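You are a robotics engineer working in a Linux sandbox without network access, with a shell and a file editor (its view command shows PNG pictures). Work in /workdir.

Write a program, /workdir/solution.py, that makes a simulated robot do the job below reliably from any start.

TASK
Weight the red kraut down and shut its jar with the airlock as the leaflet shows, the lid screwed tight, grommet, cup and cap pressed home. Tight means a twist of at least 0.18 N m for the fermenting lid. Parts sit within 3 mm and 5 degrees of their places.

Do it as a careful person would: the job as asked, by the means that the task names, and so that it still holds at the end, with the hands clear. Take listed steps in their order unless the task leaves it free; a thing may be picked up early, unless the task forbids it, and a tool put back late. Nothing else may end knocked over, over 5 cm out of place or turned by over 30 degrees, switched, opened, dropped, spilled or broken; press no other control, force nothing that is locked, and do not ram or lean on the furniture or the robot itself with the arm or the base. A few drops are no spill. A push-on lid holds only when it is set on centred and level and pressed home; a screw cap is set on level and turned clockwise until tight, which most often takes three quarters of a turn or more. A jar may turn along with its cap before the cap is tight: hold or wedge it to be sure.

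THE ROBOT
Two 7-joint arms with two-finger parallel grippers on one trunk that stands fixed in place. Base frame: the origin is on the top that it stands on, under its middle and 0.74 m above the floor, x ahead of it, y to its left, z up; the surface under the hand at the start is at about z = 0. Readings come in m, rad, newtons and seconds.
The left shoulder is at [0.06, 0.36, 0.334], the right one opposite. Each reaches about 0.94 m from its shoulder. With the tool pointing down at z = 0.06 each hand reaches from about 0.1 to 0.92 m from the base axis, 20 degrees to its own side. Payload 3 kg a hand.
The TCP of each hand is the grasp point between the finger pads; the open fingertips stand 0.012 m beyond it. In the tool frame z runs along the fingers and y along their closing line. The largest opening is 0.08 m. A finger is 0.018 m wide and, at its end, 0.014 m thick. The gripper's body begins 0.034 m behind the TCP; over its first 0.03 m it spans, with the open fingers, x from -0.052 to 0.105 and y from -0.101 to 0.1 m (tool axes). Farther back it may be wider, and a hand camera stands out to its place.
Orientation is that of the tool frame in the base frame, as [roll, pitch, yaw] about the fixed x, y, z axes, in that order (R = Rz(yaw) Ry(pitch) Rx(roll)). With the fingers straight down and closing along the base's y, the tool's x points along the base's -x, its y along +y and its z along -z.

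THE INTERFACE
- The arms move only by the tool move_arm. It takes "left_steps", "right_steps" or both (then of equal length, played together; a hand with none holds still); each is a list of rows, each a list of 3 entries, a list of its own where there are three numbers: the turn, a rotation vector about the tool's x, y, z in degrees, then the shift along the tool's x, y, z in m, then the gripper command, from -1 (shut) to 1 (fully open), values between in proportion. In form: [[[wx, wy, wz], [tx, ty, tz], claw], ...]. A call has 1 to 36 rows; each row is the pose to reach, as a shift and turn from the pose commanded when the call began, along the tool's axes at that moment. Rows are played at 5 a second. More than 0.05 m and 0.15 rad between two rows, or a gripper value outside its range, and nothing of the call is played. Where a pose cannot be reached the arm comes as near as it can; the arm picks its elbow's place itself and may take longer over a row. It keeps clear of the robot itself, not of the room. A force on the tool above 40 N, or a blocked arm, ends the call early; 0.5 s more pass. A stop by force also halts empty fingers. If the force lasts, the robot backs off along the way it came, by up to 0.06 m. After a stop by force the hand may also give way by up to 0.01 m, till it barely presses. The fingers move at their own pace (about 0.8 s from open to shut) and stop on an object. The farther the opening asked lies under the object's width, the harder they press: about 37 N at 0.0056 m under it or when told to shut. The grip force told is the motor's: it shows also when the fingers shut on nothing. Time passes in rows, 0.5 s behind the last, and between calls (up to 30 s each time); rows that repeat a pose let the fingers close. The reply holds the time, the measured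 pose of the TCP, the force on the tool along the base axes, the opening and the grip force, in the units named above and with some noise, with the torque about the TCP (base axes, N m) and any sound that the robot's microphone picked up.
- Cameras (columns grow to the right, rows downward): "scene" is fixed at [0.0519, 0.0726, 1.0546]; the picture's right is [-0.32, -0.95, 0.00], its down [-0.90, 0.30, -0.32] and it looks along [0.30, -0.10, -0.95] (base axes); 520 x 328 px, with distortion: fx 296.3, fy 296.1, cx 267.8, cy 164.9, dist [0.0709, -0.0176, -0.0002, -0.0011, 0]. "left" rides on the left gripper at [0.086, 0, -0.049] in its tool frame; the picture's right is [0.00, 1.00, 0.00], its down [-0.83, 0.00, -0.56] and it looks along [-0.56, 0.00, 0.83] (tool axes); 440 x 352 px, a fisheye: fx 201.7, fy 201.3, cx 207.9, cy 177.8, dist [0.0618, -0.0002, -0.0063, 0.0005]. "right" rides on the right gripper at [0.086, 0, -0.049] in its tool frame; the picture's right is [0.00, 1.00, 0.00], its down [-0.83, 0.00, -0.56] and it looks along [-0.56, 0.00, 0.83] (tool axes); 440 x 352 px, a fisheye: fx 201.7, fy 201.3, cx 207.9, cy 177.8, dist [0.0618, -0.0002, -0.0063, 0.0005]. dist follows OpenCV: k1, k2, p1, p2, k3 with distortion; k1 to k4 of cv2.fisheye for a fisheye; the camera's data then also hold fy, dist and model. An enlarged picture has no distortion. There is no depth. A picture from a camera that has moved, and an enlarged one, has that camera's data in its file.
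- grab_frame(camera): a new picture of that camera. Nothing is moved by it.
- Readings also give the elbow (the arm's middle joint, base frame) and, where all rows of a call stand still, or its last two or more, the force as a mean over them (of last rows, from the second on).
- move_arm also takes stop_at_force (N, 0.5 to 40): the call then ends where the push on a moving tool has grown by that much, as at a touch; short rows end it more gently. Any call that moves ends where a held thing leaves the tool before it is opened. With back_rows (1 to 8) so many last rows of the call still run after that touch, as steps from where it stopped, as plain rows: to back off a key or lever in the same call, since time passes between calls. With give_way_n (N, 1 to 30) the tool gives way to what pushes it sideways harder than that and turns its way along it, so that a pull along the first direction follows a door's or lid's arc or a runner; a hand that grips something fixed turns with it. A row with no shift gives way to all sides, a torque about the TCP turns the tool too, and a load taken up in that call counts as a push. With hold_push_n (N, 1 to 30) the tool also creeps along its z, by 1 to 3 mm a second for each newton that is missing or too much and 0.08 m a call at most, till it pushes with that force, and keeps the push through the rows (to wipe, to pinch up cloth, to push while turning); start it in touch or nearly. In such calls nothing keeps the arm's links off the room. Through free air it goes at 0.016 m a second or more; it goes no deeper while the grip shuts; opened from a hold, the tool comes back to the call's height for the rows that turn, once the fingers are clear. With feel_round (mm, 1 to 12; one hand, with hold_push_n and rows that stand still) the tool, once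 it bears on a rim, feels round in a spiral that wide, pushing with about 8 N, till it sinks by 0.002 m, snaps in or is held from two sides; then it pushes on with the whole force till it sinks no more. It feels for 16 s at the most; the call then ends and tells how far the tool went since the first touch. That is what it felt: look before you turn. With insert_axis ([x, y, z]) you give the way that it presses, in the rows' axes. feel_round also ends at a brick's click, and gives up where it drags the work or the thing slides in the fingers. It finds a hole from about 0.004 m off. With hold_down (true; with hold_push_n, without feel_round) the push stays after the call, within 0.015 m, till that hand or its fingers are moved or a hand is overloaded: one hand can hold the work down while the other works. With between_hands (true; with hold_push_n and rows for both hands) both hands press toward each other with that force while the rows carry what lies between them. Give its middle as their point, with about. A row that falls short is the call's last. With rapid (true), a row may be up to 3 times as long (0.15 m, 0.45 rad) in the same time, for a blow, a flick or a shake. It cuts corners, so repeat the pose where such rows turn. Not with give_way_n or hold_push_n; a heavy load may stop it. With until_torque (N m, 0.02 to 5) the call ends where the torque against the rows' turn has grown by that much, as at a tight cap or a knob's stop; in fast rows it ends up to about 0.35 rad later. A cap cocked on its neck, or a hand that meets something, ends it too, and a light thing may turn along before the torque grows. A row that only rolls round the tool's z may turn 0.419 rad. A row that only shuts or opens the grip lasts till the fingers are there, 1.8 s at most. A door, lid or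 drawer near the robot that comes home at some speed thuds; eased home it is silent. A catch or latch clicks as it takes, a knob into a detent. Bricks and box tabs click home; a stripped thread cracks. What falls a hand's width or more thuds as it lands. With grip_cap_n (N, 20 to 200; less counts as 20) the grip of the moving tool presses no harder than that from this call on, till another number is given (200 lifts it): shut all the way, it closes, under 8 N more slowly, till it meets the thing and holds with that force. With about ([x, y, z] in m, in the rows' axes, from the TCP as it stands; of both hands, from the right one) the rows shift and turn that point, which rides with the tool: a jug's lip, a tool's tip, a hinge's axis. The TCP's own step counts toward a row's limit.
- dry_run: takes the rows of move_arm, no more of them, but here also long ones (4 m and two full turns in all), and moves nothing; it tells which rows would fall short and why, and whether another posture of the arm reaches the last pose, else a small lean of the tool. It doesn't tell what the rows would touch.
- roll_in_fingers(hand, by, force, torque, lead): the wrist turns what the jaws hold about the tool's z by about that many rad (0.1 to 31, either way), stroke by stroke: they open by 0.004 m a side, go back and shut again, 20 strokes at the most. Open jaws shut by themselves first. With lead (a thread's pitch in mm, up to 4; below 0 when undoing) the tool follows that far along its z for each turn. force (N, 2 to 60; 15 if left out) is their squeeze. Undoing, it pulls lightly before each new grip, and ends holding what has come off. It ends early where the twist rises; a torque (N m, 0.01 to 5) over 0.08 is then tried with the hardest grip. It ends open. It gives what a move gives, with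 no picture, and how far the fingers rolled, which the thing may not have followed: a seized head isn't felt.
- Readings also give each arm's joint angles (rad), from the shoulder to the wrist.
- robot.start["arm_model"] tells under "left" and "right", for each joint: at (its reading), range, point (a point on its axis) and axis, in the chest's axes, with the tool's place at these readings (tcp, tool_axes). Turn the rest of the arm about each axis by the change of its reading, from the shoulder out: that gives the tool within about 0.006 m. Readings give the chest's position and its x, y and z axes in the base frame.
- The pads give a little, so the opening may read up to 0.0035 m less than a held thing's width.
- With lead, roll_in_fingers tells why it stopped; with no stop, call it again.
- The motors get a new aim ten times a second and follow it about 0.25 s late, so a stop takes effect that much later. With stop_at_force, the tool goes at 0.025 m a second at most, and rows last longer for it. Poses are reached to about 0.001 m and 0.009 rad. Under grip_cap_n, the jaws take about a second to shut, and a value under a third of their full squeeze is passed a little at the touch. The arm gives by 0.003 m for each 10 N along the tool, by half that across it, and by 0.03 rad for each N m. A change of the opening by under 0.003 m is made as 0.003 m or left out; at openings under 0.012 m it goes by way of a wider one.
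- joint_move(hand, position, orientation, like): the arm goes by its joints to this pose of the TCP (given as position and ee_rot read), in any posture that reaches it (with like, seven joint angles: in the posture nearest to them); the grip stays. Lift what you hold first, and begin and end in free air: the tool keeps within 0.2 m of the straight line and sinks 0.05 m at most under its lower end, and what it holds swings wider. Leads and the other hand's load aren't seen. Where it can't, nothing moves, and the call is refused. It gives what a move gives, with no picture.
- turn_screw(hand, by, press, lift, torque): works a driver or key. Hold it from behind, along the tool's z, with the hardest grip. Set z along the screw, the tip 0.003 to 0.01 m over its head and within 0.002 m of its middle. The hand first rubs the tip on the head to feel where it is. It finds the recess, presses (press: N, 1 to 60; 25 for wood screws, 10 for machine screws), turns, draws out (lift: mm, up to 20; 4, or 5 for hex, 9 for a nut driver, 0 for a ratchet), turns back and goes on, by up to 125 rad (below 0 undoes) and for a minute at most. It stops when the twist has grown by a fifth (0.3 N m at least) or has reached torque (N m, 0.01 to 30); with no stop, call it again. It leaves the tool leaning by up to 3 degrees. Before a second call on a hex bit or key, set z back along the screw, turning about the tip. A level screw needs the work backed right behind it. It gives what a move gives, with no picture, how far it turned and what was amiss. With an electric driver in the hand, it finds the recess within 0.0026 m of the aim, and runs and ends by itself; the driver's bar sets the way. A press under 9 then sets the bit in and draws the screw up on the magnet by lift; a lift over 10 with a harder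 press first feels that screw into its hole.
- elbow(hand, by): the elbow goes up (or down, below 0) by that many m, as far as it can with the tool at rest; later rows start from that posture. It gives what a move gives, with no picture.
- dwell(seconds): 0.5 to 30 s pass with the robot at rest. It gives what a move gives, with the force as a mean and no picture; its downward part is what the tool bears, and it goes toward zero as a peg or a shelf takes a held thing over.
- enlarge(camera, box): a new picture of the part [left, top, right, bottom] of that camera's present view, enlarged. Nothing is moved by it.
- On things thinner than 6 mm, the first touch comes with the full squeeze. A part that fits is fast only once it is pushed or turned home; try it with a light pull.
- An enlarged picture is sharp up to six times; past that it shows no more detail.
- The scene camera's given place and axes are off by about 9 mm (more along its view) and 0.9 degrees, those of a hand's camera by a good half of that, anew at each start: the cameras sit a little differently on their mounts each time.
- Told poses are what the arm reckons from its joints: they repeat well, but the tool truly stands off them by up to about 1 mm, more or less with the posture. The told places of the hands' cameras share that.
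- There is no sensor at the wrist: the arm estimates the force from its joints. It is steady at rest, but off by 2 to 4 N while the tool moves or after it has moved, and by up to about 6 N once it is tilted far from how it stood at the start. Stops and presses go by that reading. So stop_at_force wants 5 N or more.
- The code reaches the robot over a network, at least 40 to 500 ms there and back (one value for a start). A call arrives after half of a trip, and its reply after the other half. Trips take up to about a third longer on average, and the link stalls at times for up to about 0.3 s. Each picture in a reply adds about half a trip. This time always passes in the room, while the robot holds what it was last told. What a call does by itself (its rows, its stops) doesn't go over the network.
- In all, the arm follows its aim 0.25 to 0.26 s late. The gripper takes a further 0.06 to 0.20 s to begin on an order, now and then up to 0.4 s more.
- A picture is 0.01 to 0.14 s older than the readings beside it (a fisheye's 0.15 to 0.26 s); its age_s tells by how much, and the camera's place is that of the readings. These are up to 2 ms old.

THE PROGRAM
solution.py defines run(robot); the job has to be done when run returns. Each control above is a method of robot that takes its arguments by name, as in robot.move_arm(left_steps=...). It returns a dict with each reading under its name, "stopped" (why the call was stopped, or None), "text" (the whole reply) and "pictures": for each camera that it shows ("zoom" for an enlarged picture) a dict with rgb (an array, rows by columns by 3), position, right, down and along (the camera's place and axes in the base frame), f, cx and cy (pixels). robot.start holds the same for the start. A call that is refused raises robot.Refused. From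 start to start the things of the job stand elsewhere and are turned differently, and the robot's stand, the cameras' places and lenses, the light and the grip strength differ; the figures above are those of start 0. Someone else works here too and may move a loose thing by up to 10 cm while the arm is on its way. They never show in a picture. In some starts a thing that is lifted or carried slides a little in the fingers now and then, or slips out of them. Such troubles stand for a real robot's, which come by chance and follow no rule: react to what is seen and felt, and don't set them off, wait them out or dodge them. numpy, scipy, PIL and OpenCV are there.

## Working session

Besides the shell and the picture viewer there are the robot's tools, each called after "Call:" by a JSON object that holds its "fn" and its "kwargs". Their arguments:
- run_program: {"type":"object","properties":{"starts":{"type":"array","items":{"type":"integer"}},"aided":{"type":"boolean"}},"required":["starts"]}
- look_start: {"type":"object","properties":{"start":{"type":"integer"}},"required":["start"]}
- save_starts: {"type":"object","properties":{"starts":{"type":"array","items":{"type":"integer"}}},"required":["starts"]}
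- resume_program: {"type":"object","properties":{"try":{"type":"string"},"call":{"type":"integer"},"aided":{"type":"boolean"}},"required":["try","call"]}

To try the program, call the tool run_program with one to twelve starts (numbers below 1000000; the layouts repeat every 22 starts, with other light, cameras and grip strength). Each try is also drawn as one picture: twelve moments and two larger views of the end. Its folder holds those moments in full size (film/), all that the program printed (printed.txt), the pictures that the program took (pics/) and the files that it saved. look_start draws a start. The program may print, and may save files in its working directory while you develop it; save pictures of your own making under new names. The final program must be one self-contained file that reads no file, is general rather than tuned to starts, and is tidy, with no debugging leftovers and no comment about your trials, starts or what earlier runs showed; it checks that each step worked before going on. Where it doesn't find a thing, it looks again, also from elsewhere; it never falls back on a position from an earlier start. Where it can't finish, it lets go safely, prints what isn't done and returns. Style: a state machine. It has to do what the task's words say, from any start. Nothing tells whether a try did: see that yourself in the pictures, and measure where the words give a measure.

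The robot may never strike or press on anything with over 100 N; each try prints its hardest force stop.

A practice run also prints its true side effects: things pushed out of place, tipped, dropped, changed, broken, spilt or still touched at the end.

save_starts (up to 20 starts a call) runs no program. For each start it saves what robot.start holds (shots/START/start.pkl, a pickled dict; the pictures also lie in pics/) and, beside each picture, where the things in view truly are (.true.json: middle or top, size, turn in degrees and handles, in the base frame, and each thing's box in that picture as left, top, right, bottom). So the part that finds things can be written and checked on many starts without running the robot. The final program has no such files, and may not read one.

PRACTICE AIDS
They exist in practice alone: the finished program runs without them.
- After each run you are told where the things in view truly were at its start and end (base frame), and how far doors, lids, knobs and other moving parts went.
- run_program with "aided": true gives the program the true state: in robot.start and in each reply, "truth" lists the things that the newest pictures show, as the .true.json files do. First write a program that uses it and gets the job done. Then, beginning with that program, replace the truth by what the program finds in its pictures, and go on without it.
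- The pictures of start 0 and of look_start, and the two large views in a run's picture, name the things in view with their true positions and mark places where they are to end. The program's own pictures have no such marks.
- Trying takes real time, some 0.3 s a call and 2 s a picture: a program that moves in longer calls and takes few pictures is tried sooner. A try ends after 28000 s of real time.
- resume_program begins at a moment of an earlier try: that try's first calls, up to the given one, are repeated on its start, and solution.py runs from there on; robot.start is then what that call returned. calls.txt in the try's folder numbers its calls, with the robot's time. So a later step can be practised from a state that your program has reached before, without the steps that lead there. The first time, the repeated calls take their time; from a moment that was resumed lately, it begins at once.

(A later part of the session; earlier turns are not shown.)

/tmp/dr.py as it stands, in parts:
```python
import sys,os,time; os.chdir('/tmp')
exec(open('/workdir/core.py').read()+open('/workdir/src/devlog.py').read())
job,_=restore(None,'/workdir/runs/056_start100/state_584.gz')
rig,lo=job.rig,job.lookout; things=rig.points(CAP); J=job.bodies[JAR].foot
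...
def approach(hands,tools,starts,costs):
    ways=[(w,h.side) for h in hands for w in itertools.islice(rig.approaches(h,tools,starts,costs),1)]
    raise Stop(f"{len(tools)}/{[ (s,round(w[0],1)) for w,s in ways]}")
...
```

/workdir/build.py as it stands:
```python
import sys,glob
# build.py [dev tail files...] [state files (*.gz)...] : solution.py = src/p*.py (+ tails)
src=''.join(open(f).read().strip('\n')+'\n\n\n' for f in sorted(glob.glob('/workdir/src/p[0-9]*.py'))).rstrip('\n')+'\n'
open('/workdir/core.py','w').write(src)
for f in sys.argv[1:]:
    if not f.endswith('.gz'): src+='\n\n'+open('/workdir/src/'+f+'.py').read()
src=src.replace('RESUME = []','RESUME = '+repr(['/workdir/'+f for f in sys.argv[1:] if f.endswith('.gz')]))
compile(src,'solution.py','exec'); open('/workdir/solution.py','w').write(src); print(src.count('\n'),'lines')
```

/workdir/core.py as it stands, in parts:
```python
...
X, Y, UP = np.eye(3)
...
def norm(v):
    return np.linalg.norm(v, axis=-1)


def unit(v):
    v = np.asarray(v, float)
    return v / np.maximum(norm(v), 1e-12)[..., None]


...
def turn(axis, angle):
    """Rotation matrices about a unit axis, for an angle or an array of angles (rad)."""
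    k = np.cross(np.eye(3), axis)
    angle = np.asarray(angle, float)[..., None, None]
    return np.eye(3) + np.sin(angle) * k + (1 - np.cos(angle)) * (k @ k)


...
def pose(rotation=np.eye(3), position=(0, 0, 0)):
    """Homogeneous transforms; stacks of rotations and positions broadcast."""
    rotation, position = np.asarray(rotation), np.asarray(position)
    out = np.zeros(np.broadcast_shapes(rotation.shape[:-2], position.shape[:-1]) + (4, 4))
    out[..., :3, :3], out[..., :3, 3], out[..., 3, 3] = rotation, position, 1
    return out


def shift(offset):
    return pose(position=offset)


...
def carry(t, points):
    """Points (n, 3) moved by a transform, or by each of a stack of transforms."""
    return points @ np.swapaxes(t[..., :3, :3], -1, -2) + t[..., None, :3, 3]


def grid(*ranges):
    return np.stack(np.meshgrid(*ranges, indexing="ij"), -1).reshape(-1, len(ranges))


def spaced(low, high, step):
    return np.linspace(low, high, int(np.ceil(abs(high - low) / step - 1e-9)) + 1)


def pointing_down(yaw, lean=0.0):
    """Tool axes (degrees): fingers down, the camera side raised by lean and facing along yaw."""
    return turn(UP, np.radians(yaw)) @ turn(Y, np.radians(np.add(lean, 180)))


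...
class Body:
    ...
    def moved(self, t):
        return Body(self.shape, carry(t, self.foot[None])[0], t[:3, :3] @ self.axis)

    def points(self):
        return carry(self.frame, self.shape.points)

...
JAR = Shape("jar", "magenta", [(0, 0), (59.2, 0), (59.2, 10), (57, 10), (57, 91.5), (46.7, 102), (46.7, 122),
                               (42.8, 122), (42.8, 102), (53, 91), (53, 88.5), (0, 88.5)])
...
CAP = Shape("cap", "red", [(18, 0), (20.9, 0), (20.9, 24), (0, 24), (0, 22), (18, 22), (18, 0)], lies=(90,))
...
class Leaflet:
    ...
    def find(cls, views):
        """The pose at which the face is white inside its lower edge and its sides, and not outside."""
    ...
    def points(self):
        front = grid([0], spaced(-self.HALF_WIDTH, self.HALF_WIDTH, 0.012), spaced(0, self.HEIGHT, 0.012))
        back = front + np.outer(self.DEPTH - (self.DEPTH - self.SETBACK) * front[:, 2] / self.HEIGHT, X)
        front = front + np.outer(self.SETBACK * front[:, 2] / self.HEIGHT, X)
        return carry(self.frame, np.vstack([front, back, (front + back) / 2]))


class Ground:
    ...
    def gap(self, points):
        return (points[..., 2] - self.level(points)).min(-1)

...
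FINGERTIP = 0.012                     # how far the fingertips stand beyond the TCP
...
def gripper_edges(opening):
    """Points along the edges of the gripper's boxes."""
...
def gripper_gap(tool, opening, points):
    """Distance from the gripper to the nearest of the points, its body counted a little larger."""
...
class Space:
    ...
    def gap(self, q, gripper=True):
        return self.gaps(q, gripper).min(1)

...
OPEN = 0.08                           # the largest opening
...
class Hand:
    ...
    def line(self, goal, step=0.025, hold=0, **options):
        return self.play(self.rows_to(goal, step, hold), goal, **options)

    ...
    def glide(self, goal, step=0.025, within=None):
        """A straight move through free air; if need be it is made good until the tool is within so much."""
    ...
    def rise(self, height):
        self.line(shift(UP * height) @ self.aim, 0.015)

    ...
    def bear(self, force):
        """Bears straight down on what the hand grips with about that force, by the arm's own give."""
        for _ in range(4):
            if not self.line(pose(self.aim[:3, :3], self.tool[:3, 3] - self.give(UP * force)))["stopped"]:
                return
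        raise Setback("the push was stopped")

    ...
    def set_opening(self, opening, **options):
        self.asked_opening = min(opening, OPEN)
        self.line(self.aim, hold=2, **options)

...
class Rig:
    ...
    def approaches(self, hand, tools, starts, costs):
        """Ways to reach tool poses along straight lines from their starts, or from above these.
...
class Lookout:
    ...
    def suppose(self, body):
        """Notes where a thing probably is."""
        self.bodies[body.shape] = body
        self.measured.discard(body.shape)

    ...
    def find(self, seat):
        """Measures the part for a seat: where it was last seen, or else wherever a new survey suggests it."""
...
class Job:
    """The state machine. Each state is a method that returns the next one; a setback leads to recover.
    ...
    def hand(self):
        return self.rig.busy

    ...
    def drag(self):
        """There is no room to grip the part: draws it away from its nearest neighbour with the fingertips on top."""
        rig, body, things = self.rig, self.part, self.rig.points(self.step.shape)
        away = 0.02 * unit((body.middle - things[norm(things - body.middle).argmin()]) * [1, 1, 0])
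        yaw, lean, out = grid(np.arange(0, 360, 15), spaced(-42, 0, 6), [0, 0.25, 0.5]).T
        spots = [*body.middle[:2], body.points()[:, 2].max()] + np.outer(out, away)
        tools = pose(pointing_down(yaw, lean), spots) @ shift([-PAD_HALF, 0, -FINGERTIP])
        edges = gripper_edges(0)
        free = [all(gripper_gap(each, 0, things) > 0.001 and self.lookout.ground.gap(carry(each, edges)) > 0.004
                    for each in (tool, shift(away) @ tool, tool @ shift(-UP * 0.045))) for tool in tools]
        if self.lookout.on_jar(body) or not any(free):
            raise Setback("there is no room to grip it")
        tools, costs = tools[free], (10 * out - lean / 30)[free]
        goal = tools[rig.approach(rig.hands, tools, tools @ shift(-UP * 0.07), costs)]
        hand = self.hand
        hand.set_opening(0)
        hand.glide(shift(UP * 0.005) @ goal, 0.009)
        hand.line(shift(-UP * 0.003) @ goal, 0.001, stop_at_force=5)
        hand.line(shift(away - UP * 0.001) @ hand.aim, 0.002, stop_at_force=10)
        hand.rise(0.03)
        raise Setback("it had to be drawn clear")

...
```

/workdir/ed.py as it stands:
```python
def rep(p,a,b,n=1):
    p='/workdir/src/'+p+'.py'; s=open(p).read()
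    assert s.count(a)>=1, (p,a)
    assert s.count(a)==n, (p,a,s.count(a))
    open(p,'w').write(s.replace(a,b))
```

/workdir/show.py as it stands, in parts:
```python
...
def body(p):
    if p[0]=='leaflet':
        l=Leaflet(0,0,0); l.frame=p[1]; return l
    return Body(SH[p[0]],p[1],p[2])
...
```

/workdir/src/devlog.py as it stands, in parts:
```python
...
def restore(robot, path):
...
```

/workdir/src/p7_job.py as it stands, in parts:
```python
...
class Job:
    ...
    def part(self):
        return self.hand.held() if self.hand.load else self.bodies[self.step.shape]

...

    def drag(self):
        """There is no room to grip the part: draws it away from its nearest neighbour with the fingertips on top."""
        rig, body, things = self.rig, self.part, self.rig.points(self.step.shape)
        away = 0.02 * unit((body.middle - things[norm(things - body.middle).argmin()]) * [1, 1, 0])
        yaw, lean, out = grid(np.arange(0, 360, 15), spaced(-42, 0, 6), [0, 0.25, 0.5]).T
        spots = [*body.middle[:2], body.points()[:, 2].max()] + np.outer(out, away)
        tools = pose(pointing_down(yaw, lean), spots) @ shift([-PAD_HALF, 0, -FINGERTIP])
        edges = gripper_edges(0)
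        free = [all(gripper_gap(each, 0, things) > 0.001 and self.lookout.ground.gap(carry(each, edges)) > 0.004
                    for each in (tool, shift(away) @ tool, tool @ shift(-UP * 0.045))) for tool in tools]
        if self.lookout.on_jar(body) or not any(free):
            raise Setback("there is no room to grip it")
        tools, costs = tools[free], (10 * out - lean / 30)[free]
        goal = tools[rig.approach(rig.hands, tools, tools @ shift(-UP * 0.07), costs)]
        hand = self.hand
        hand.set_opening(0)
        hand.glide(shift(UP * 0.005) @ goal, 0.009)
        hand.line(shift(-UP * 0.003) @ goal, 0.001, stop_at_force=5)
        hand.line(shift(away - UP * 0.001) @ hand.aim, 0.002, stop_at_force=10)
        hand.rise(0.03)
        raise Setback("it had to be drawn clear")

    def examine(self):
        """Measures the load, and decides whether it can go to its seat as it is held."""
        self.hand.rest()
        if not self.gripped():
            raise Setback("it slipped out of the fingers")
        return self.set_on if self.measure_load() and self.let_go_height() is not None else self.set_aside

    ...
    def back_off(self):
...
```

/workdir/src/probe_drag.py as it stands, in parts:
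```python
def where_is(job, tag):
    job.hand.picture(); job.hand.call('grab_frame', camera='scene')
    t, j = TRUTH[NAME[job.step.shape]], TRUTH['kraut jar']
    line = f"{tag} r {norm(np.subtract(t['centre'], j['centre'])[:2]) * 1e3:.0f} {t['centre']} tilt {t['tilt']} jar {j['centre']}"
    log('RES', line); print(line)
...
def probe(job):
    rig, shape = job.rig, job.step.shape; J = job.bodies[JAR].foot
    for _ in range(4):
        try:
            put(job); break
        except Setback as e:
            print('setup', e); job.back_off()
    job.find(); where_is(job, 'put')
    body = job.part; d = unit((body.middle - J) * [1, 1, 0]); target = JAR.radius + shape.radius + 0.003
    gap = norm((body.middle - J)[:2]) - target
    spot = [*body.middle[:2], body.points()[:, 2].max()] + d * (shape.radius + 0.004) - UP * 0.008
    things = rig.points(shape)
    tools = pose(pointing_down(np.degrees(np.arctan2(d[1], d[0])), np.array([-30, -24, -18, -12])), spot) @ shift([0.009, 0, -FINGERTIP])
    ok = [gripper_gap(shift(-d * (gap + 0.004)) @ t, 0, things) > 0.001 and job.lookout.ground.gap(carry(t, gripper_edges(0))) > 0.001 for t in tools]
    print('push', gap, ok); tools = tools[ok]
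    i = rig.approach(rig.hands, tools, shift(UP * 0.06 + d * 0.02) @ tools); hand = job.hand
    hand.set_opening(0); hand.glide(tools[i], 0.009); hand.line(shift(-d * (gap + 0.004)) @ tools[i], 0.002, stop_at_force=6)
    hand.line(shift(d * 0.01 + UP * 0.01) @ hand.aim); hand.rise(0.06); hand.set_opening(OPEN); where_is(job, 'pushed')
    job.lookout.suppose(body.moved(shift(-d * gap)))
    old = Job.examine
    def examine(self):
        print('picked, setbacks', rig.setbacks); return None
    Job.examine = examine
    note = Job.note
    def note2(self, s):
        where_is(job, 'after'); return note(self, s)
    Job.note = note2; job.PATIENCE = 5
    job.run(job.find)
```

```bash
cd /workdir && python3 - <<'E'
from ed import rep
rep('p7_job','spaced(-42, 0, 6), [0, 0.25, 0.5]).T','spaced(-42, -12, 3), [0, 0.25, 0.5]).T')
rep('p7_job','edges)) > 0.004\n                    for each','edges)) > 0.003\n                    for each')
s=open('src/probe_drag.py').read()
a=s.index("    for _ in range(4):"); b=s.index("    job.find(); where_is(job, 'put')")
s=s[:a]+s[b:]
a=s.index("    body = job.part; d ="); b=s.index("    old = Job.examine")
s=s[:a]+'''    body = job.part; target = J + turn(UP, np.radians(-45)) @ X * 0.083; way = (target - body.foot) * [1, 1, 0]; d = -unit(way)
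    things = rig.points(shape); yaw, lean = grid(np.degrees(np.arctan2(d[1], d[0])) + np.array([0, 180]), spaced(-36, 60, 4)).T
    spot = body.foot * [1, 1, 0] + d * (shape.radius + 0.012) + UP * 0.012
    tools = pose(pointing_down(yaw, lean), spot) @ shift([0, 0, -FINGERTIP])
    ok = [all(gripper_gap(e, 0, things) > 0.001 and job.lookout.ground.gap(carry(e, gripper_edges(0))) > 0.001 for e in (t, shift(way) @ t, shift(UP * 0.06) @ t)) for t in tools]
    print('push', way, yaw[ok], lean[ok]); tools = tools[ok]
    i = rig.approach(rig.hands, tools, shift(UP * 0.06) @ tools); hand = job.hand
    hand.set_opening(0); hand.glide(tools[i], 0.009); hand.line(shift(way - d * 0.004) @ tools[i], 0.003, stop_at_force=6)
    hand.line(shift(d * 0.01 + UP * 0.01) @ hand.aim); hand.rise(0.06); hand.set_opening(OPEN); where_is(job, 'pushed')
    job.lookout.suppose(body.moved(shift(way)))
'''+s[b:]
open('src/probe_drag2.py','w').write(s)
E
python3 build.py devlog probe_drag2 runs/062_start100/state_593.gz; cat > /tmp/dr2.py <<'E'
import sys,os,time; os.chdir('/tmp')
exec(open('/workdir/core.py').read()+open('/workdir/src/devlog.py').read())
job,_=restore(None,'/workdir/runs/062_start100/state_593.gz'); rig=job.rig; shape=CAP; J=job.bodies[JAR].foot
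s=open('/workdir/src/probe_drag2.py').read(); a=s.index("    body = job.part; target"); b=s.index("    i = rig.approach(rig.hands, tools, shift(UP * 0.06)")
import textwrap; exec(textwrap.dedent(s[a:b])); print(body.foot*1e3)
print([(h.side,[w[:2] for w in itertools.islice(rig.approaches(h,tools,shift(UP*.06)@tools,0.),1)]) for h in rig.hands])
E
python3 /tmp/dr2.py; python3 /tmp/dr.py | cut -c1-420; tail -2 runs/062_start100/calls.txt; head -2 runs/062_start100/calls.txt
```

```text
2154 lines
push [-0.1 -0.  -0. ] [] []
[397.8  15.    0.5]
[('left', []), ('right', [])]
cap 0.082 ["3/[('left', np.float64(3.8)), ('right', np.f", "11/[('left', np.float64(1.4)), ('right', np.", "19/[('left', np.float64(1.5)), ('right', np.", "12/[('left', np.float64(4.7)), ('right', np.", "21/[('right', np.float64(6.7))]", '47/[]', "33/[('left', np.float64(4.4))]", "15/[('left', np.float64(3.9)), ('right', np."]
cap 0.087 ["6/[('left', np.float64(3.8)), ('right', np.f", "10/[('left', np.float64(1.3)), ('right', np.", "35/[('left', np.float64(1.3)), ('right', np.", "28/[('left', np.float64(2.3)), ('right', np.", "42/[('right', np.float64(4.2))]", "64/[('right', np.float64(7.7))]", "53/[('left', np.float64(1.6)), ('right', np.", "31/[('left', np.float64(1.4)), ('right', np."]
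grommet 0.074 ['there is no room to grip it', 'there is no room to grip it', 'there is no room to grip it', 'there is no room to grip it', 'there is no room to grip it', '2/[]', '2/[]', 'there is no room to grip it']
grommet 0.082 ['there is no room to grip it', 'there is no room to grip it', "4/[('left', np.float64(3.9)), ('right', np.f", "1/[('left', np.float64(8.0)), ('right', np.f", '6/[]', '18/[]', '13/[]', "1/[('left', np.float64(6.4))]"]
bell 0.075 ["5/[('left', np.float64(4.0)), ('right', np.f", "33/[('left', np.float64(1.5)), ('right', np.", "30/[('left', np.float64(1.5)), ('right', np.", "21/[('left', np.float64(4.9)), ('right', np.", "31/[('right', np.float64(6.9))]", '53/[]', "42/[('left', np.float64(4.4))]", "21/[('left', np.float64(1.8)), ('right', np."]
604 849.5 s grab_frame
605 849.6 s grab_frame
1 0.8 s move_arm
2 2.1 s move_arm
```

```bash
cd /workdir && python3 - <<'E'
import re,textwrap
job=open('src/p7_job.py').read()
d=textwrap.dedent(job[job.index("    def drag(self):"):job.index("    def examine(self):")])
d=d.replace("def drag(self):","def drag_by(self, away):"); d=re.sub(r"\n    away = .*","",d).replace("[0, 0.25, 0.5]","[0]")
s=open('src/probe_drag2.py').read()
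a=s.index("    body = job.part; target"); b=s.index("    old = Job.examine")
s=d+s[:a]+'''    target = J + turn(UP, np.radians(-45)) @ X * 0.084
    for _ in range(5):
        way = (target - job.part.foot) * [1, 1, 0]
        if norm(way) < 0.004 or norm((job.part.foot - J)[:2]) < 0.086: break
        way = way * min(1, 0.025 / norm(way))
        try: drag_by(job, way)
        except Setback as e: print(e, way * 1e3)
        job.back_off(); job.lookout.suppose(job.part.moved(shift(way))); job.find(); where_is(job, 'pushed')
'''+s[b:]
open('src/probe_drag3.py','w').write(s)
E
python3 build.py devlog probe_drag3 runs/062_start100/state_593.gz
```

```text
2173 lines
```

Call:
{"fn": "resume_program", "kwargs": {"try": "062_start100", "call": 593, "aided": true}}

```text
start 100: the program ran to its end; ended at 1060 s after 142 calls; force stops 0; side effects: kraut cap is still touched; picture: runs/063_start100/film.png
truly, at the start (base frame, m): kraut jar middle [0.275, 0.05, 0.061], turned -90.0 degrees; packing disc middle [0.216, 0.181, 0.025], turned -116.0 degrees; pickling weight middle [0.344, 0.352, 0.024], turned -159.0 degrees; jar seal middle [0.395, 0.24, 0.015], turned -90.0 degrees; airlock bell middle [0.417, -0.217, 0.029], turned -114.0 degrees; fermenting lid middle [0.24, -0.15, 0.03], turned -90.0 degrees; rubber grommet middle [0.353, -0.243, 0.02], turned -30.0 degrees; airlock cup middle [0.363, -0.188, 0.028], turned -79.0 degrees; airlock cap middle [0.379, -0.075, 0.023], turned 91.0 degrees; kraut jar leaflet middle [0.584, 0.06, 0.133], turned -89.0 degrees; kraut jar parts board middle [0.315, -0.18, 0.015], turned -90.0 degrees
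truly, at the end (base frame, m): kraut jar middle [0.277, 0.047, 0.061], turned -96.0 degrees; packing disc middle [0.278, 0.048, 0.103], turned -141.0 degrees; pickling weight middle [0.277, 0.048, 0.106], turned -95.0 degrees; airlock bell middle [0.277, 0.048, 0.192], turned -114.0 degrees; fermenting lid middle [0.277, 0.047, 0.128], turned 121.0 degrees; rubber grommet middle [0.277, 0.047, 0.149], turned 2.0 degrees; airlock cup middle [0.277, 0.047, 0.175], turned -41.0 degrees; airlock cap middle [0.349, -0.008, 0.083], turned -24.0 degrees; kraut jar parts board middle [0.315, -0.18, 0.015], turned -90.0 degrees; kraut jar leaflet middle [0.584, 0.06, 0.133], turned -89.0 degrees; kraut jar parts board middle [0.315, 0.28, 0.005], turned -90.0 degrees; blue t-shirt middle [0.285, -0.516, 0.028], its own corners (two of the hem, then the upper outer ends) [[0.222, -0.498, 0.002], [0.251, -0.585, 0.002], [0.281, -0.612, 0.001], [0.241, -0.434, 0.001]], the middle of its top edge [0.385, -0.537, 0.002], 20% lying open
put r 125 [0.398, 0.015, 0.013] tilt 0 jar [0.277, 0.047, 0.061]
it had to be drawn clear [-22.9  -9.9   0. ]
pushed r 118 [0.389, 0.009, 0.013] tilt 0 jar [0.277, 0.047, 0.061]
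it had to be drawn clear [-23.1  -9.5  -0. ]
pushed r 110 [0.379, 0.005, 0.013] tilt 0 jar [0.277, 0.047, 0.061]
it had to be drawn clear [-23.1  -9.4   0. ]
pushed r 102 [0.368, 0.0, 0.013] tilt 0 jar [0.277, 0.047, 0.061]
it had to be drawn clear [-23.4  -8.7   0. ]
pushed r 96 [0.358, -0.005, 0.013] tilt 0 jar [0.277, 0.047, 0.061]
it had to be drawn clear [-21.   -7.5   0. ]
pushed r 91 [0.349, -0.008, 0.013] tilt 0 jar [0.277, 0.047, 0.061]
picked, setbacks 0
calls 735 cpu 32
```

```bash
cd /workdir && ls runs/063_start100/state_* | tr '\n' ' '; grep -E "move|== " runs/063_start100/log.txt | sed -n '2,12p' | cut -c1-190; S=$(grep -B0 -A2 "== find" runs/063_start100/log.txt | grep -o "#[0-9]*" | tail -1); echo $S
```

```text
runs/063_start100/state_593.gz runs/063_start100/state_615.gz runs/063_start100/state_637.gz runs/063_start100/state_659.gz runs/063_start100/state_680.gz runs/063_start100/state_701.gz runs/063_start100/state_713.gz runs/063_start100/state_724.gz    F0 identify cap v[0] foot [398.7  12.5   2. ] tilt 5.0 moved [ -1.1  -1.5 -11. ] 5.0deg q0.98 o0.93 err [ 0.2 -1.6  1. ] tilt 0 margin 94
   F1 identify cap v[1, 0] foot [397.9  14.3  -0.2] tilt 0.4 moved [-0.3  0.9 -2.2] 0.4deg q0.92 o0.89 err [-0.  -0.7 -1.2] tilt 0 margin 44
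  #608 t854 l move 3r [-0.  0.  0.] [0. 0. 0.] c0 -> [409.5   7.9 105.2] F[-1.  -1.4  1.1] Tz-0.12 w0.0 g16 
  #609 t858 l move 8r [-0. -0.  0.] [-1.3 -0.  65.2] c0 stop_at_force=10 -> [393.6  17.1  42.8] F[-0.1 -2.3  1.1] Tz-0.04 w0.0 g17 
  #610 t859 l move 8r [0. 0. 0.] [2.1 0.  7.7] c0 stop_at_force=5 -> [393.7  16.9  39.2] F[ 0.1 -1.5  1.1] Tz0.05 w0.0 g17 stopped in row 6 (left hand): the force on the tool changed by as m
  #611 t862 l move 13r [0. 0. 0.] [-14.1  20.1   4.8] c0 stop_at_force=10 -> [371.2   6.   39.3] F[1.7 0.7 3.9] Tz0.04 w0.0 g16 
  #612 t864 l move 3r [0. 0. 0.] [ -7.8   0.  -29. ] c0 -> [370.3   7.1  68.5] F[ 0.6 -1.6  0.6] Tz-0.22 w0.0 g16 
  #613 t865 l move 3r [0. 0. 0.] [0. 0. 0.] c49 grip_cap_n=200 -> [370.4   6.9  68.4] F[ 0.6 -1.4  0.5] Tz-0.22 w49.0 g0 
  #614 t867 l move 4r [0. 0. 0.] [-15.5   0.  -58. ] c49 -> [370.5   6.7 128.5] F[ 0.3 -3.   0.7] Tz-0.13 w49.0 g0 
  #615 t868 l move 3r [0. 0. 0.] [0. 0. 0.] c80 -> [370.6   6.6 128.4] F[ 0.2 -2.9  0.8] Tz-0.13 w79.9 g0 
== find cap cpu4 
#714
```

```bash
cd /workdir && python3 build.py && wc -l solution.py && diff solution.py final_055.py | head -300; awk 'length>120' solution.py | wc -l
```

```text
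1990 lines
1990 solution.py
897,898c897,898
< GIVE = 0.0002, 0.0002, 0.00035        # how far a hand that points down gives for each newton
< SPLAY = 0.0001                        # and how far it strives away from the shoulder for each newton upward
---
> GIVE = 0.0003                         # how far the arm gives along the tool for each newton
> SPLAY = 0.0001                        # and how far the tool then strives away from the shoulder
1014,1018d1013
<     def give(self, force):
<         """How far the tool gives way to a force on it."""
<         outward = unit((self.tool[:3, 3] - self.arm.point[0]) * [1, 1, 0])
<         return force * GIVE + SPLAY * (outward * force[2] + UP * (force @ outward))
< 
1020,1024c1015,1020
<         """Bears straight down on what the hand grips with about that force, by the arm's own give."""
<         for _ in range(4):
<             if not self.line(pose(self.aim[:3, :3], self.tool[:3, 3] - self.give(UP * force)))["stopped"]:
<                 return
<         raise Setback("the push was stopped")
---
>         """Leans on what the hand touches with about that force, by the arm's own give."""
>         for share in (0.8, 0.6):
>             self.rest()
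>             excess = np.clip(self.reading("force")[2] - force, -20, 20)
>             if abs(excess) > 3:
>                 self.rise(share * excess * GIVE)
1028,1029c1024,1026
<         drift = self.tool[:3, 3] + self.give(UP * (force - before)) - spot
<         goal = shift(-drift * [1, 1, 0]) @ self.aim
---
>         inward = unit((self.arm.point[0] - spot) * [1, 1, 0])
>         drift = (self.tool[:3, 3] - spot) * [1, 1, 0]
>         goal = shift(inward * SPLAY * (force - before) - drift) @ self.aim
1035c1032,1033
<         self.line(shift(self.give(UP * force) + UP * 0.002) @ self.aim, 0.001)
---
>         inward = unit((self.arm.point[0] - self.tool[:3, 3]) * [1, 1, 0])
>         self.line(shift((UP * GIVE - inward * SPLAY) * force + UP * 0.002) @ self.aim, 0.001)
1523c1521
<         """Tool poses, widths and costs to take the part as it lies, if any; dear ones serve only to set it aside."""
---
>         """Tool poses, widths and costs to take the part as it lies; dear ones serve only to set it aside."""
1550c1548,1550
<         return [np.array(column) for column in zip(*found.values())]
---
>         if not found:
>             raise Setback("there is no room to grip it")
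>         return map(np.array, zip(*found.values()))
1571,1572c1571,1572
<     press and check again; at last finish. A part that is hemmed in goes by drag, one that is held the wrong
<     way by set_aside, and one under which something pops loose by ease."""
---
>     press and check again; at last finish. A part that is held the wrong way goes by set_aside, and one under
>     which something pops loose by ease."""
1655,1658c1655
<         grasps = step.grasps(body, stack, rig.points(step.shape), lookout.ground)
<         if not grasps:
<             return self.drag
<         tools, widths, costs = grasps
---
>         tools, widths, costs = step.grasps(body, stack, rig.points(step.shape), lookout.ground)
1688,1709d1684
<     def drag(self):
<         """There is no room to grip the part: draws it away from its nearest neighbour with the fingertips on top."""
<         rig, body, things = self.rig, self.part, self.rig.points(self.step.shape)
<         away = 0.02 * unit((body.middle - things[norm(things - body.middle).argmin()]) * [1, 1, 0])
<         yaw, lean, out = grid(np.arange(0, 360, 15), spaced(-42, -12, 3), [0, 0.25, 0.5]).T
<         spots = [*body.middle[:2], body.points()[:, 2].max()] + np.outer(out, away)
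<         tools = pose(pointing_down(yaw, lean), spots) @ shift([-PAD_HALF, 0, -FINGERTIP])
<         edges = gripper_edges(0)
<         free = [all(gripper_gap(each, 0, things) > 0.001 and self.lookout.ground.gap(carry(each, edges)) > 0.003
<                     for each in (tool, shift(away) @ tool, tool @ shift(-UP * 0.045))) for tool in tools]
<         if self.lookout.on_jar(body) or not any(free):
<             raise Setback("there is no room to grip it")
<         tools, costs = tools[free], (10 * out - lean / 30)[free]
<         goal = tools[rig.approach(rig.hands, tools, tools @ shift(-UP * 0.07), costs)]
<         hand = self.hand
<         hand.set_opening(0)
<         hand.glide(shift(UP * 0.005) @ goal, 0.009)
<         hand.line(shift(-UP * 0.003) @ goal, 0.001, stop_at_force=5)
<         hand.line(shift(away - UP * 0.001) @ hand.aim, 0.002, stop_at_force=10)
<         hand.rise(0.03)
<         raise Setback("it had to be drawn clear")
< 
1914c1889
<             hand.bear(15)
---
>             hand.bear(16)
1936d1910
<         hand.bear(0)
1938c1912
<         hand.rise(0.005)
---
>         hand.rise(0.009)
1940c1914
<         hand.line(shift(-UP * 0.012) @ hand.aim, 0.002, stop_at_force=5)
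---
>         hand.line(shift(-UP * 0.014) @ hand.aim, 0.002, stop_at_force=5)
0
```

Call:
{"fn": "run_program", "kwargs": {"starts": [200,201]}}

```text
start 200: the program ran to its end; ended at 1071 s after 756 calls; force stops 10, the hardest at 44 N; side effects: none; picture: runs/064_start200/film.png
truly, at the start (base frame, m): kraut jar middle [0.204, -0.007, 0.061], turned 174.0 degrees; packing disc middle [0.219, 0.322, 0.025], turned 67.0 degrees; pickling weight middle [0.347, 0.315, 0.024], turned 78.0 degrees; jar seal middle [0.309, 0.186, 0.015], turned 65.0 degrees; airlock bell middle [0.311, -0.355, 0.019], turned 94.0 degrees; fermenting lid middle [0.24, -0.2, 0.03], turned -90.0 degrees; rubber grommet middle [0.432, -0.11, 0.01], turned 85.0 degrees; airlock cup middle [0.334, -0.3, 0.028], turned 104.0 degrees; airlock cap middle [0.369, -0.141, 0.023], turned -10.0 degrees; kraut jar leaflet middle [0.59, 0.0, 0.133], turned -90.0 degrees; kraut jar parts board middle [0.301, 0.227, 0.005], turned -93.0 degrees
truly, at the end (base frame, m): kraut jar middle [0.2, -0.009, 0.061], turned 172.0 degrees; packing disc middle [0.201, -0.01, 0.103], turned 148.0 degrees; pickling weight middle [0.201, -0.011, 0.106], turned 67.0 degrees; airlock bell middle [0.2, -0.01, 0.191], turned 124.0 degrees; fermenting lid middle [0.2, -0.009, 0.128], turned 176.0 degrees; rubber grommet middle [0.2, -0.009, 0.149], turned 65.0 degrees; airlock cup middle [0.2, -0.009, 0.174], turned -56.0 degrees; airlock cap middle [0.2, -0.009, 0.204], turned -5.0 degrees; blue t-shirt middle [0.285, -0.566, 0.028], its own corners (two of the hem, then the upper outer ends) [[0.222, -0.548, 0.002], [0.251, -0.635, 0.002], [0.281, -0.662, 0.001], [0.241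, -0.484, 0.001]], the middle of its top edge [0.385, -0.587, 0.002], 20% lying open; kraut jar parts board middle [0.301, 0.227, 0.005], turned -93.0 degrees
lid: the fingers did not close on it
lid: the push was stopped
lid: the push was stopped
lid: it does not sit as it should
lid: it is stuck where it is
Done: the kraut is weighted down and the jar is shut with its airlock.

start 201: the program ran to its end; ended at 1009 s after 649 calls; force stops 0; side effects: none; picture: runs/064_start201/film.png
truly, at the start (base frame, m): kraut jar middle [0.346, -0.004, 0.061], turned 89.0 degrees; packing disc middle [0.154, 0.239, 0.023], turned -102.0 degrees; pickling weight middle [0.291, 0.327, 0.024], turned 158.0 degrees; jar seal middle [0.349, 0.195, 0.015], turned -156.0 degrees; airlock bell middle [0.376, -0.231, 0.029], turned -143.0 degrees; fermenting lid middle [0.271, -0.177, 0.03], turned -155.0 degrees; rubber grommet middle [0.336, -0.291, 0.02], turned 158.0 degrees; airlock cup middle [0.359, -0.352, 0.024], turned -90.0 degrees; airlock cap middle [0.467, -0.335, 0.019], turned 145.0 degrees; kraut jar leaflet middle [0.587, -0.022, 0.133], turned -89.0 degrees; kraut jar parts board middle [0.315, -0.23, 0.015], turned -90.0 degrees; blue t-shirt middle [0.285, -0.566, 0.028], its own corners (two of the hem, then the upper outer ends) [[0.222, -0.548, 0.002], [0.251, -0.635, 0.002], [0.281, -0.662, 0.001], [0.241, -0.484, 0.001]], the middle of its top edge [0.385, -0.587, 0.002], 20% lying open
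truly, at the end (base frame, m): kraut jar middle [0.346, -0.004, 0.061], turned 90.0 degrees; packing disc middle [0.346, -0.004, 0.103], turned -25.0 degrees; fermenting lid middle [0.346, -0.004, 0.129], turned 64.0 degrees; rubber grommet middle [0.346, -0.004, 0.149], turned -111.0 degrees; airlock cup middle [0.346, -0.004, 0.174], turned -26.0 degrees; airlock cap middle [0.346, -0.004, 0.204], turned -134.0 degrees; blue t-shirt middle [0.285, -0.566, 0.028], its own corners (two of the hem, then the upper outer ends) [[0.222, -0.548, 0.002], [0.251, -0.635, 0.002], [0.281, -0.662, 0.001], [0.241, -0.484, 0.001]], the middle of its top edge [0.385, -0.587, 0.002], 20% lying open; kraut jar parts board middle [0.315, 0.23, 0.005], turned -90.0 degrees; kraut jar parts board middle [0.315, -0.23, 0.015], turned -90.0 degrees
grommet: the fingers did not close on it
Done: the kraut is weighted down and the jar is shut with its airlock.
```

```bash
cd /workdir && ls runs/064_start200 | head -20 && grep -n -i "stop" runs/064_start200/calls.txt | cut -c1-260 | head -60; sed -n 1,5p runs/064_start200/calls.txt | cut -c1-300
```

```text
calls.txt
film
film.png
pics
printed.txt
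solution.py
1 1.4 s move_arm
2 2.5 s move_arm
3 3.3 s move_arm
4 4.5 s move_arm
5 6.8 s joint_move
```

View /workdir/runs/064_start200/film.png

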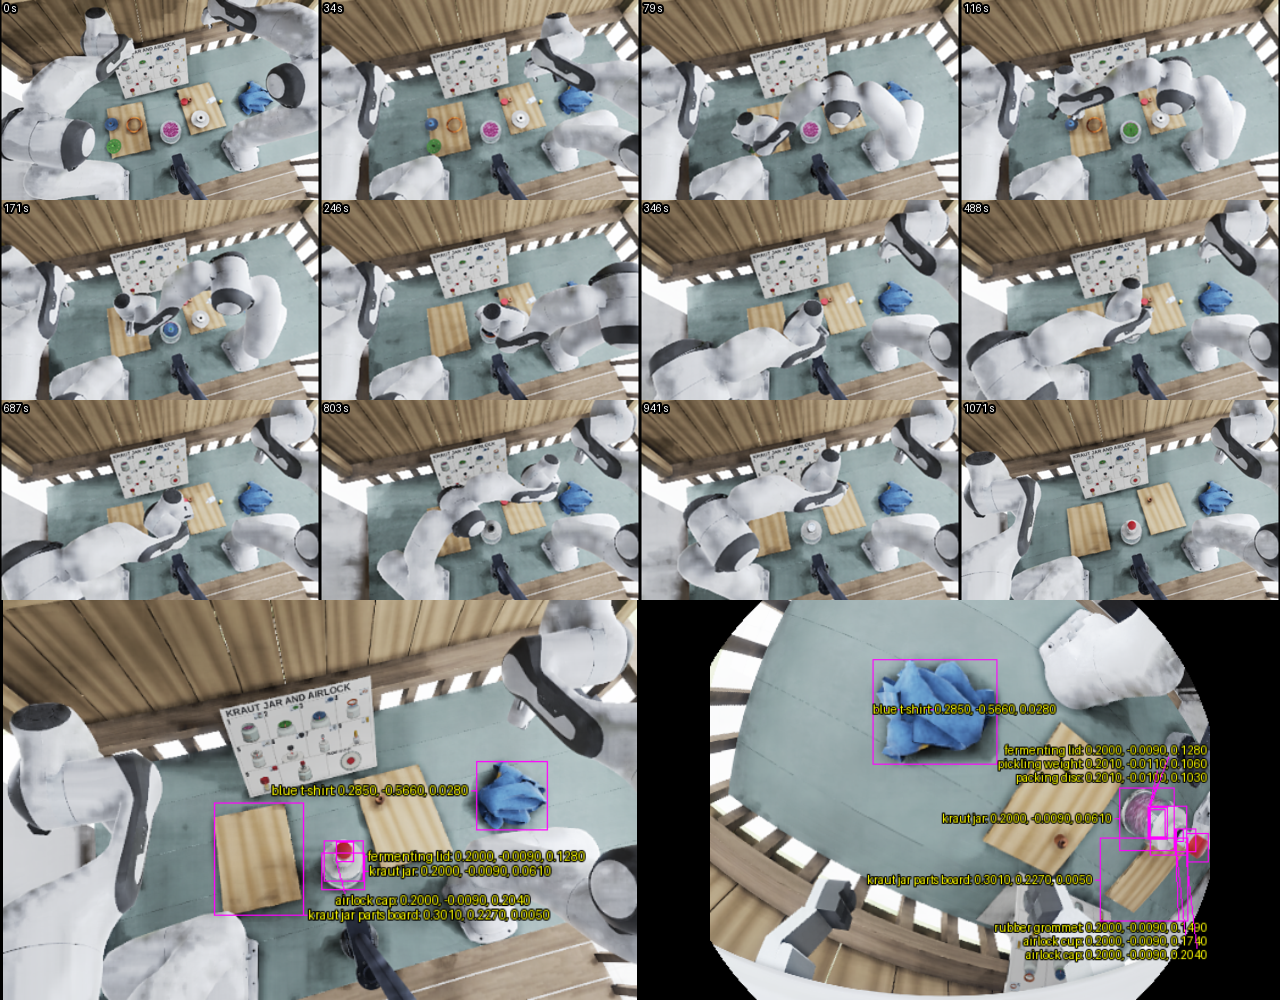

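```bash
cd /workdir && sed -n 890,1075p solution.py
```

```text
                return nodes[path[::-1]]
        return None


# ---------------------------------------------------------------- the hands

OPEN = 0.08                           # the largest opening
GIVE = 0.0002, 0.0002, 0.00035        # how far a hand that points down gives for each newton
SPLAY = 0.0001                        # and how far it strives away from the shoulder for each newton upward


class Hand:
    """Moves one arm and takes its camera's pictures. Both hands share the readings and the list of sounds."""

    def __init__(self, robot, side, readings, sounds):
        self.robot, self.side, self.readings, self.sounds = robot, side, readings, sounds
        self.arm = Arm(side, robot.start)
        self.outward = 1 if side == "left" else -1
        self.aim, self.asked_opening = self.tool, OPEN       # the pose and the opening last commanded
        self.load = None              # what the hand holds, as a body in the tool's axes
        self.parking = self.posture   # the posture in which it waits while the other hand works
        picture = robot.start["pictures"].get(side) or self.call("grab_frame", camera=side)["pictures"][side]
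        self.lens = Lens(picture)
        self.mount = inverse(self.tool) @ told_camera(picture)
        self.gain = 1.0
        self.calibrated = False

    def call(self, control, **arguments):
        try:
            reply = getattr(self.robot, control)(**arguments)
        except self.robot.Refused as refusal:
            raise NoWay(f"{control} was refused: {refusal}") from None
        self.readings.update(reply)
        self.sounds += [sound for sound in str(reply.get("heard")).split(", ") if sound in ("snap", "pop")]
        if self.load and "left the tool" in (reply.get("stopped") or ""):
            self.aim = self.tool
            raise Setback("it slipped out of the fingers")
        return reply

    def reading(self, name):
        return np.array(self.readings[f"{self.side}_{name}"], float)

    @property
    def tool(self):
        return pose(Rotation.from_euler("xyz", self.reading("ee_rot")).as_matrix(), self.reading("position"))

    @property
    def posture(self):
        return self.reading("joint angles")

    @property
    def opening(self):
        return float(self.reading("width"))

    @property
    def roll_room(self):
        """How far (rad) the wrist can still roll clockwise, and how far back."""
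        return (self.arm.high[6] - self.posture[6], self.posture[6] - self.arm.low[6])[::self.arm.sense]

    def extra_balls(self):
        """Balls that cover the fingers and the load."""
        balls = [[0, side * (self.opening / 2 + out), z, radius]
                 for side in (1, -1) for out, z, radius in ((0.007, 0.002, 0.014), (0.014, -0.02, 0.018))]
        if self.load:
            points = self.load.points()
            cells = np.unique(np.floor((points - points.min(0)) / 0.03), axis=0, return_inverse=True)[1].ravel()
            for cell in range(cells.max() + 1):
                centre = points[cells == cell].mean(0)
                balls.append([*centre, norm(points[cells == cell] - centre).max()])
        return np.array(balls)

    def rows(self, spin, offset, count, hold=0):
        """Rows that make a turn (degrees) and a shift in even steps, and then stand still."""
        claw = float(np.clip(2 * self.asked_opening / OPEN - 1, -1, 1))
        return [[(spin * part).tolist(), (offset * part).tolist(), claw]
                for part in np.minimum(np.arange(1, count + hold + 1) / count, 1)]

    def rows_to(self, goal, step, hold=0):
        """Rows along the straight line from the commanded pose to the goal."""
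        change = inverse(self.aim) @ goal
        spin, offset = Rotation.from_matrix(change[:3, :3]).as_rotvec(degrees=True), change[:3, 3]
        count = max(min(norm(offset) / step, 36 - hold), norm(offset) / 0.048, norm(spin) / 7, 1)
        return self.rows(spin, offset, int(np.ceil(count)), hold)

    def play(self, rows, goal, **options):
        """Plays rows that end at the goal, and notes where that leaves the commanded pose."""
        reply = self.call("move_arm", **{f"{self.side}_steps": rows}, **options)
        way, miss = unit(goal[:3, 3] - self.aim[:3, 3]), self.tool[:3, 3] - goal[:3, 3]
        if "on the row's line" in reply["text"] and "until_torque" not in options:
            self.aim = shift(way * (miss @ way)) @ goal
        elif reply["stopped"] or "hold_push_n" in options or "out of reach" in reply["text"]:
            self.aim = self.tool
        else:
            self.aim = goal
        return reply

    def line(self, goal, step=0.025, hold=0, **options):
        return self.play(self.rows_to(goal, step, hold), goal, **options)

    def roll(self, degrees, step, pitch=0.0, hold=0, **options):
        """Turns the tool about its own z, following a thread of the given pitch."""
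        spin, offset = UP * degrees, UP * pitch * degrees / 360
        rows = self.rows(spin, offset, int(abs(degrees) // step) + 1, hold)
        return self.play(rows, self.aim @ pose(turn(UP, np.radians(degrees)), offset), **options)

    def glide(self, goal, step=0.025, within=None):
        """A straight move through free air; if need be it is made good until the tool is within so much."""
        aim = goal
        for _ in range(3):
            reply = self.line(aim, step, **({"stop_at_force": 10} if step < 0.01 else {}))
            if reply["stopped"]:
                raise Setback(f"the {self.side} hand was stopped: {reply['stopped']}")
            if within:
                self.rest()
            miss = goal[:3, 3] - self.tool[:3, 3]
            if norm(miss) > 0.004:
                raise NoWay(f"the {self.side} hand falls short")
            if not within or norm(miss[:2]) < within:
                return
            aim = shift(0.7 * miss) @ aim

    def rise(self, height):
        self.line(shift(UP * height) @ self.aim, 0.015)

    def give(self, force):
        """How far the tool gives way to a force on it."""
        outward = unit((self.tool[:3, 3] - self.arm.point[0]) * [1, 1, 0])
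        return force * GIVE + SPLAY * (outward * force[2] + UP * (force @ outward))

    def bear(self, force):
        """Bears straight down on what the hand grips with about that force, by the arm's own give."""
        for _ in range(4):
            if not self.line(pose(self.aim[:3, :3], self.tool[:3, 3] - self.give(UP * force)))["stopped"]:
                return
        raise Setback("the push was stopped")

    def push(self, force, before, spot):
        """Changes a downward push, and draws the hand in or out so that it stays over a spot as the arm gives."""
        drift = self.tool[:3, 3] + self.give(UP * (force - before)) - spot
        goal = shift(-drift * [1, 1, 0]) @ self.aim
        if self.line(goal, hold=6, hold_push_n=force)["stopped"]:
            raise Setback("the push was stopped")

    def relax(self, force):
        """Takes a downward push off again without dragging what it bore on, and ends just above that."""
        self.line(shift(self.give(UP * force) + UP * 0.002) @ self.aim, 0.001)
        self.aim = self.tool

    def can_reach(self, goal):
        reply = self.call("dry_run", **{f"{self.side}_steps": self.rows_to(goal, 0.025)})
        return not reply.get(f"{self.side} hand would fall short")

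    def set_opening(self, opening, **options):
        self.asked_opening = min(opening, OPEN)
        self.line(self.aim, hold=2, **options)

    def hop(self, start, goal):
        """A straight move of the joints, in pieces over which the tool stays near its chord."""
        tools = self.arm.tools(np.linspace(start, goal, 9))
        path = tools[:, :3, 3]
        if (norm(path - np.linspace(path[0], path[-1], 9)).max() > 0.08 or abs(goal - start).max() > 1.8
                or path[:, 2].min() < path[[0, -1], 2].min() - 0.02):
            self.hop(start, (start + goal) / 2)
            self.hop((start + goal) / 2, goal)
            return
        reply = self.call("joint_move", hand=self.side, position=path[-1].tolist(), like=goal.tolist(),
                          orientation=Rotation.from_matrix(tools[-1, :3, :3]).as_euler("xyz").tolist())
        self.aim = self.tool if reply["stopped"] else tools[-1]
        if reply["stopped"]:
            raise Setback(f"the {self.side} arm was stopped: {reply['stopped']}")

    def rest(self, seconds=0.5):
        self.call("dwell", seconds=seconds)

    def picture(self, points=None):
        """The camera's whole picture, or an enlargement of the part that shows the points."""
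        if points is None:
            return self.call("grab_frame", camera=self.side)["pictures"][self.side]
        pixels = self.lens.pixels(carry(inverse(self.tool @ self.mount), points))
        middle = (pixels.min(0) + pixels.max(0)) / 2
        half = np.clip(np.ptp(pixels, axis=0).max() / 2 + 8, 37, 150)
        middle = np.clip(middle, half, self.lens.size - half)
        box = [int(edge) for edge in (*(middle - half), *(middle + half))]
        return self.call("enlarge", camera=self.side, box=box)["pictures"]["zoom"]

    def view(self, body=None, squeezed=1.0):
```

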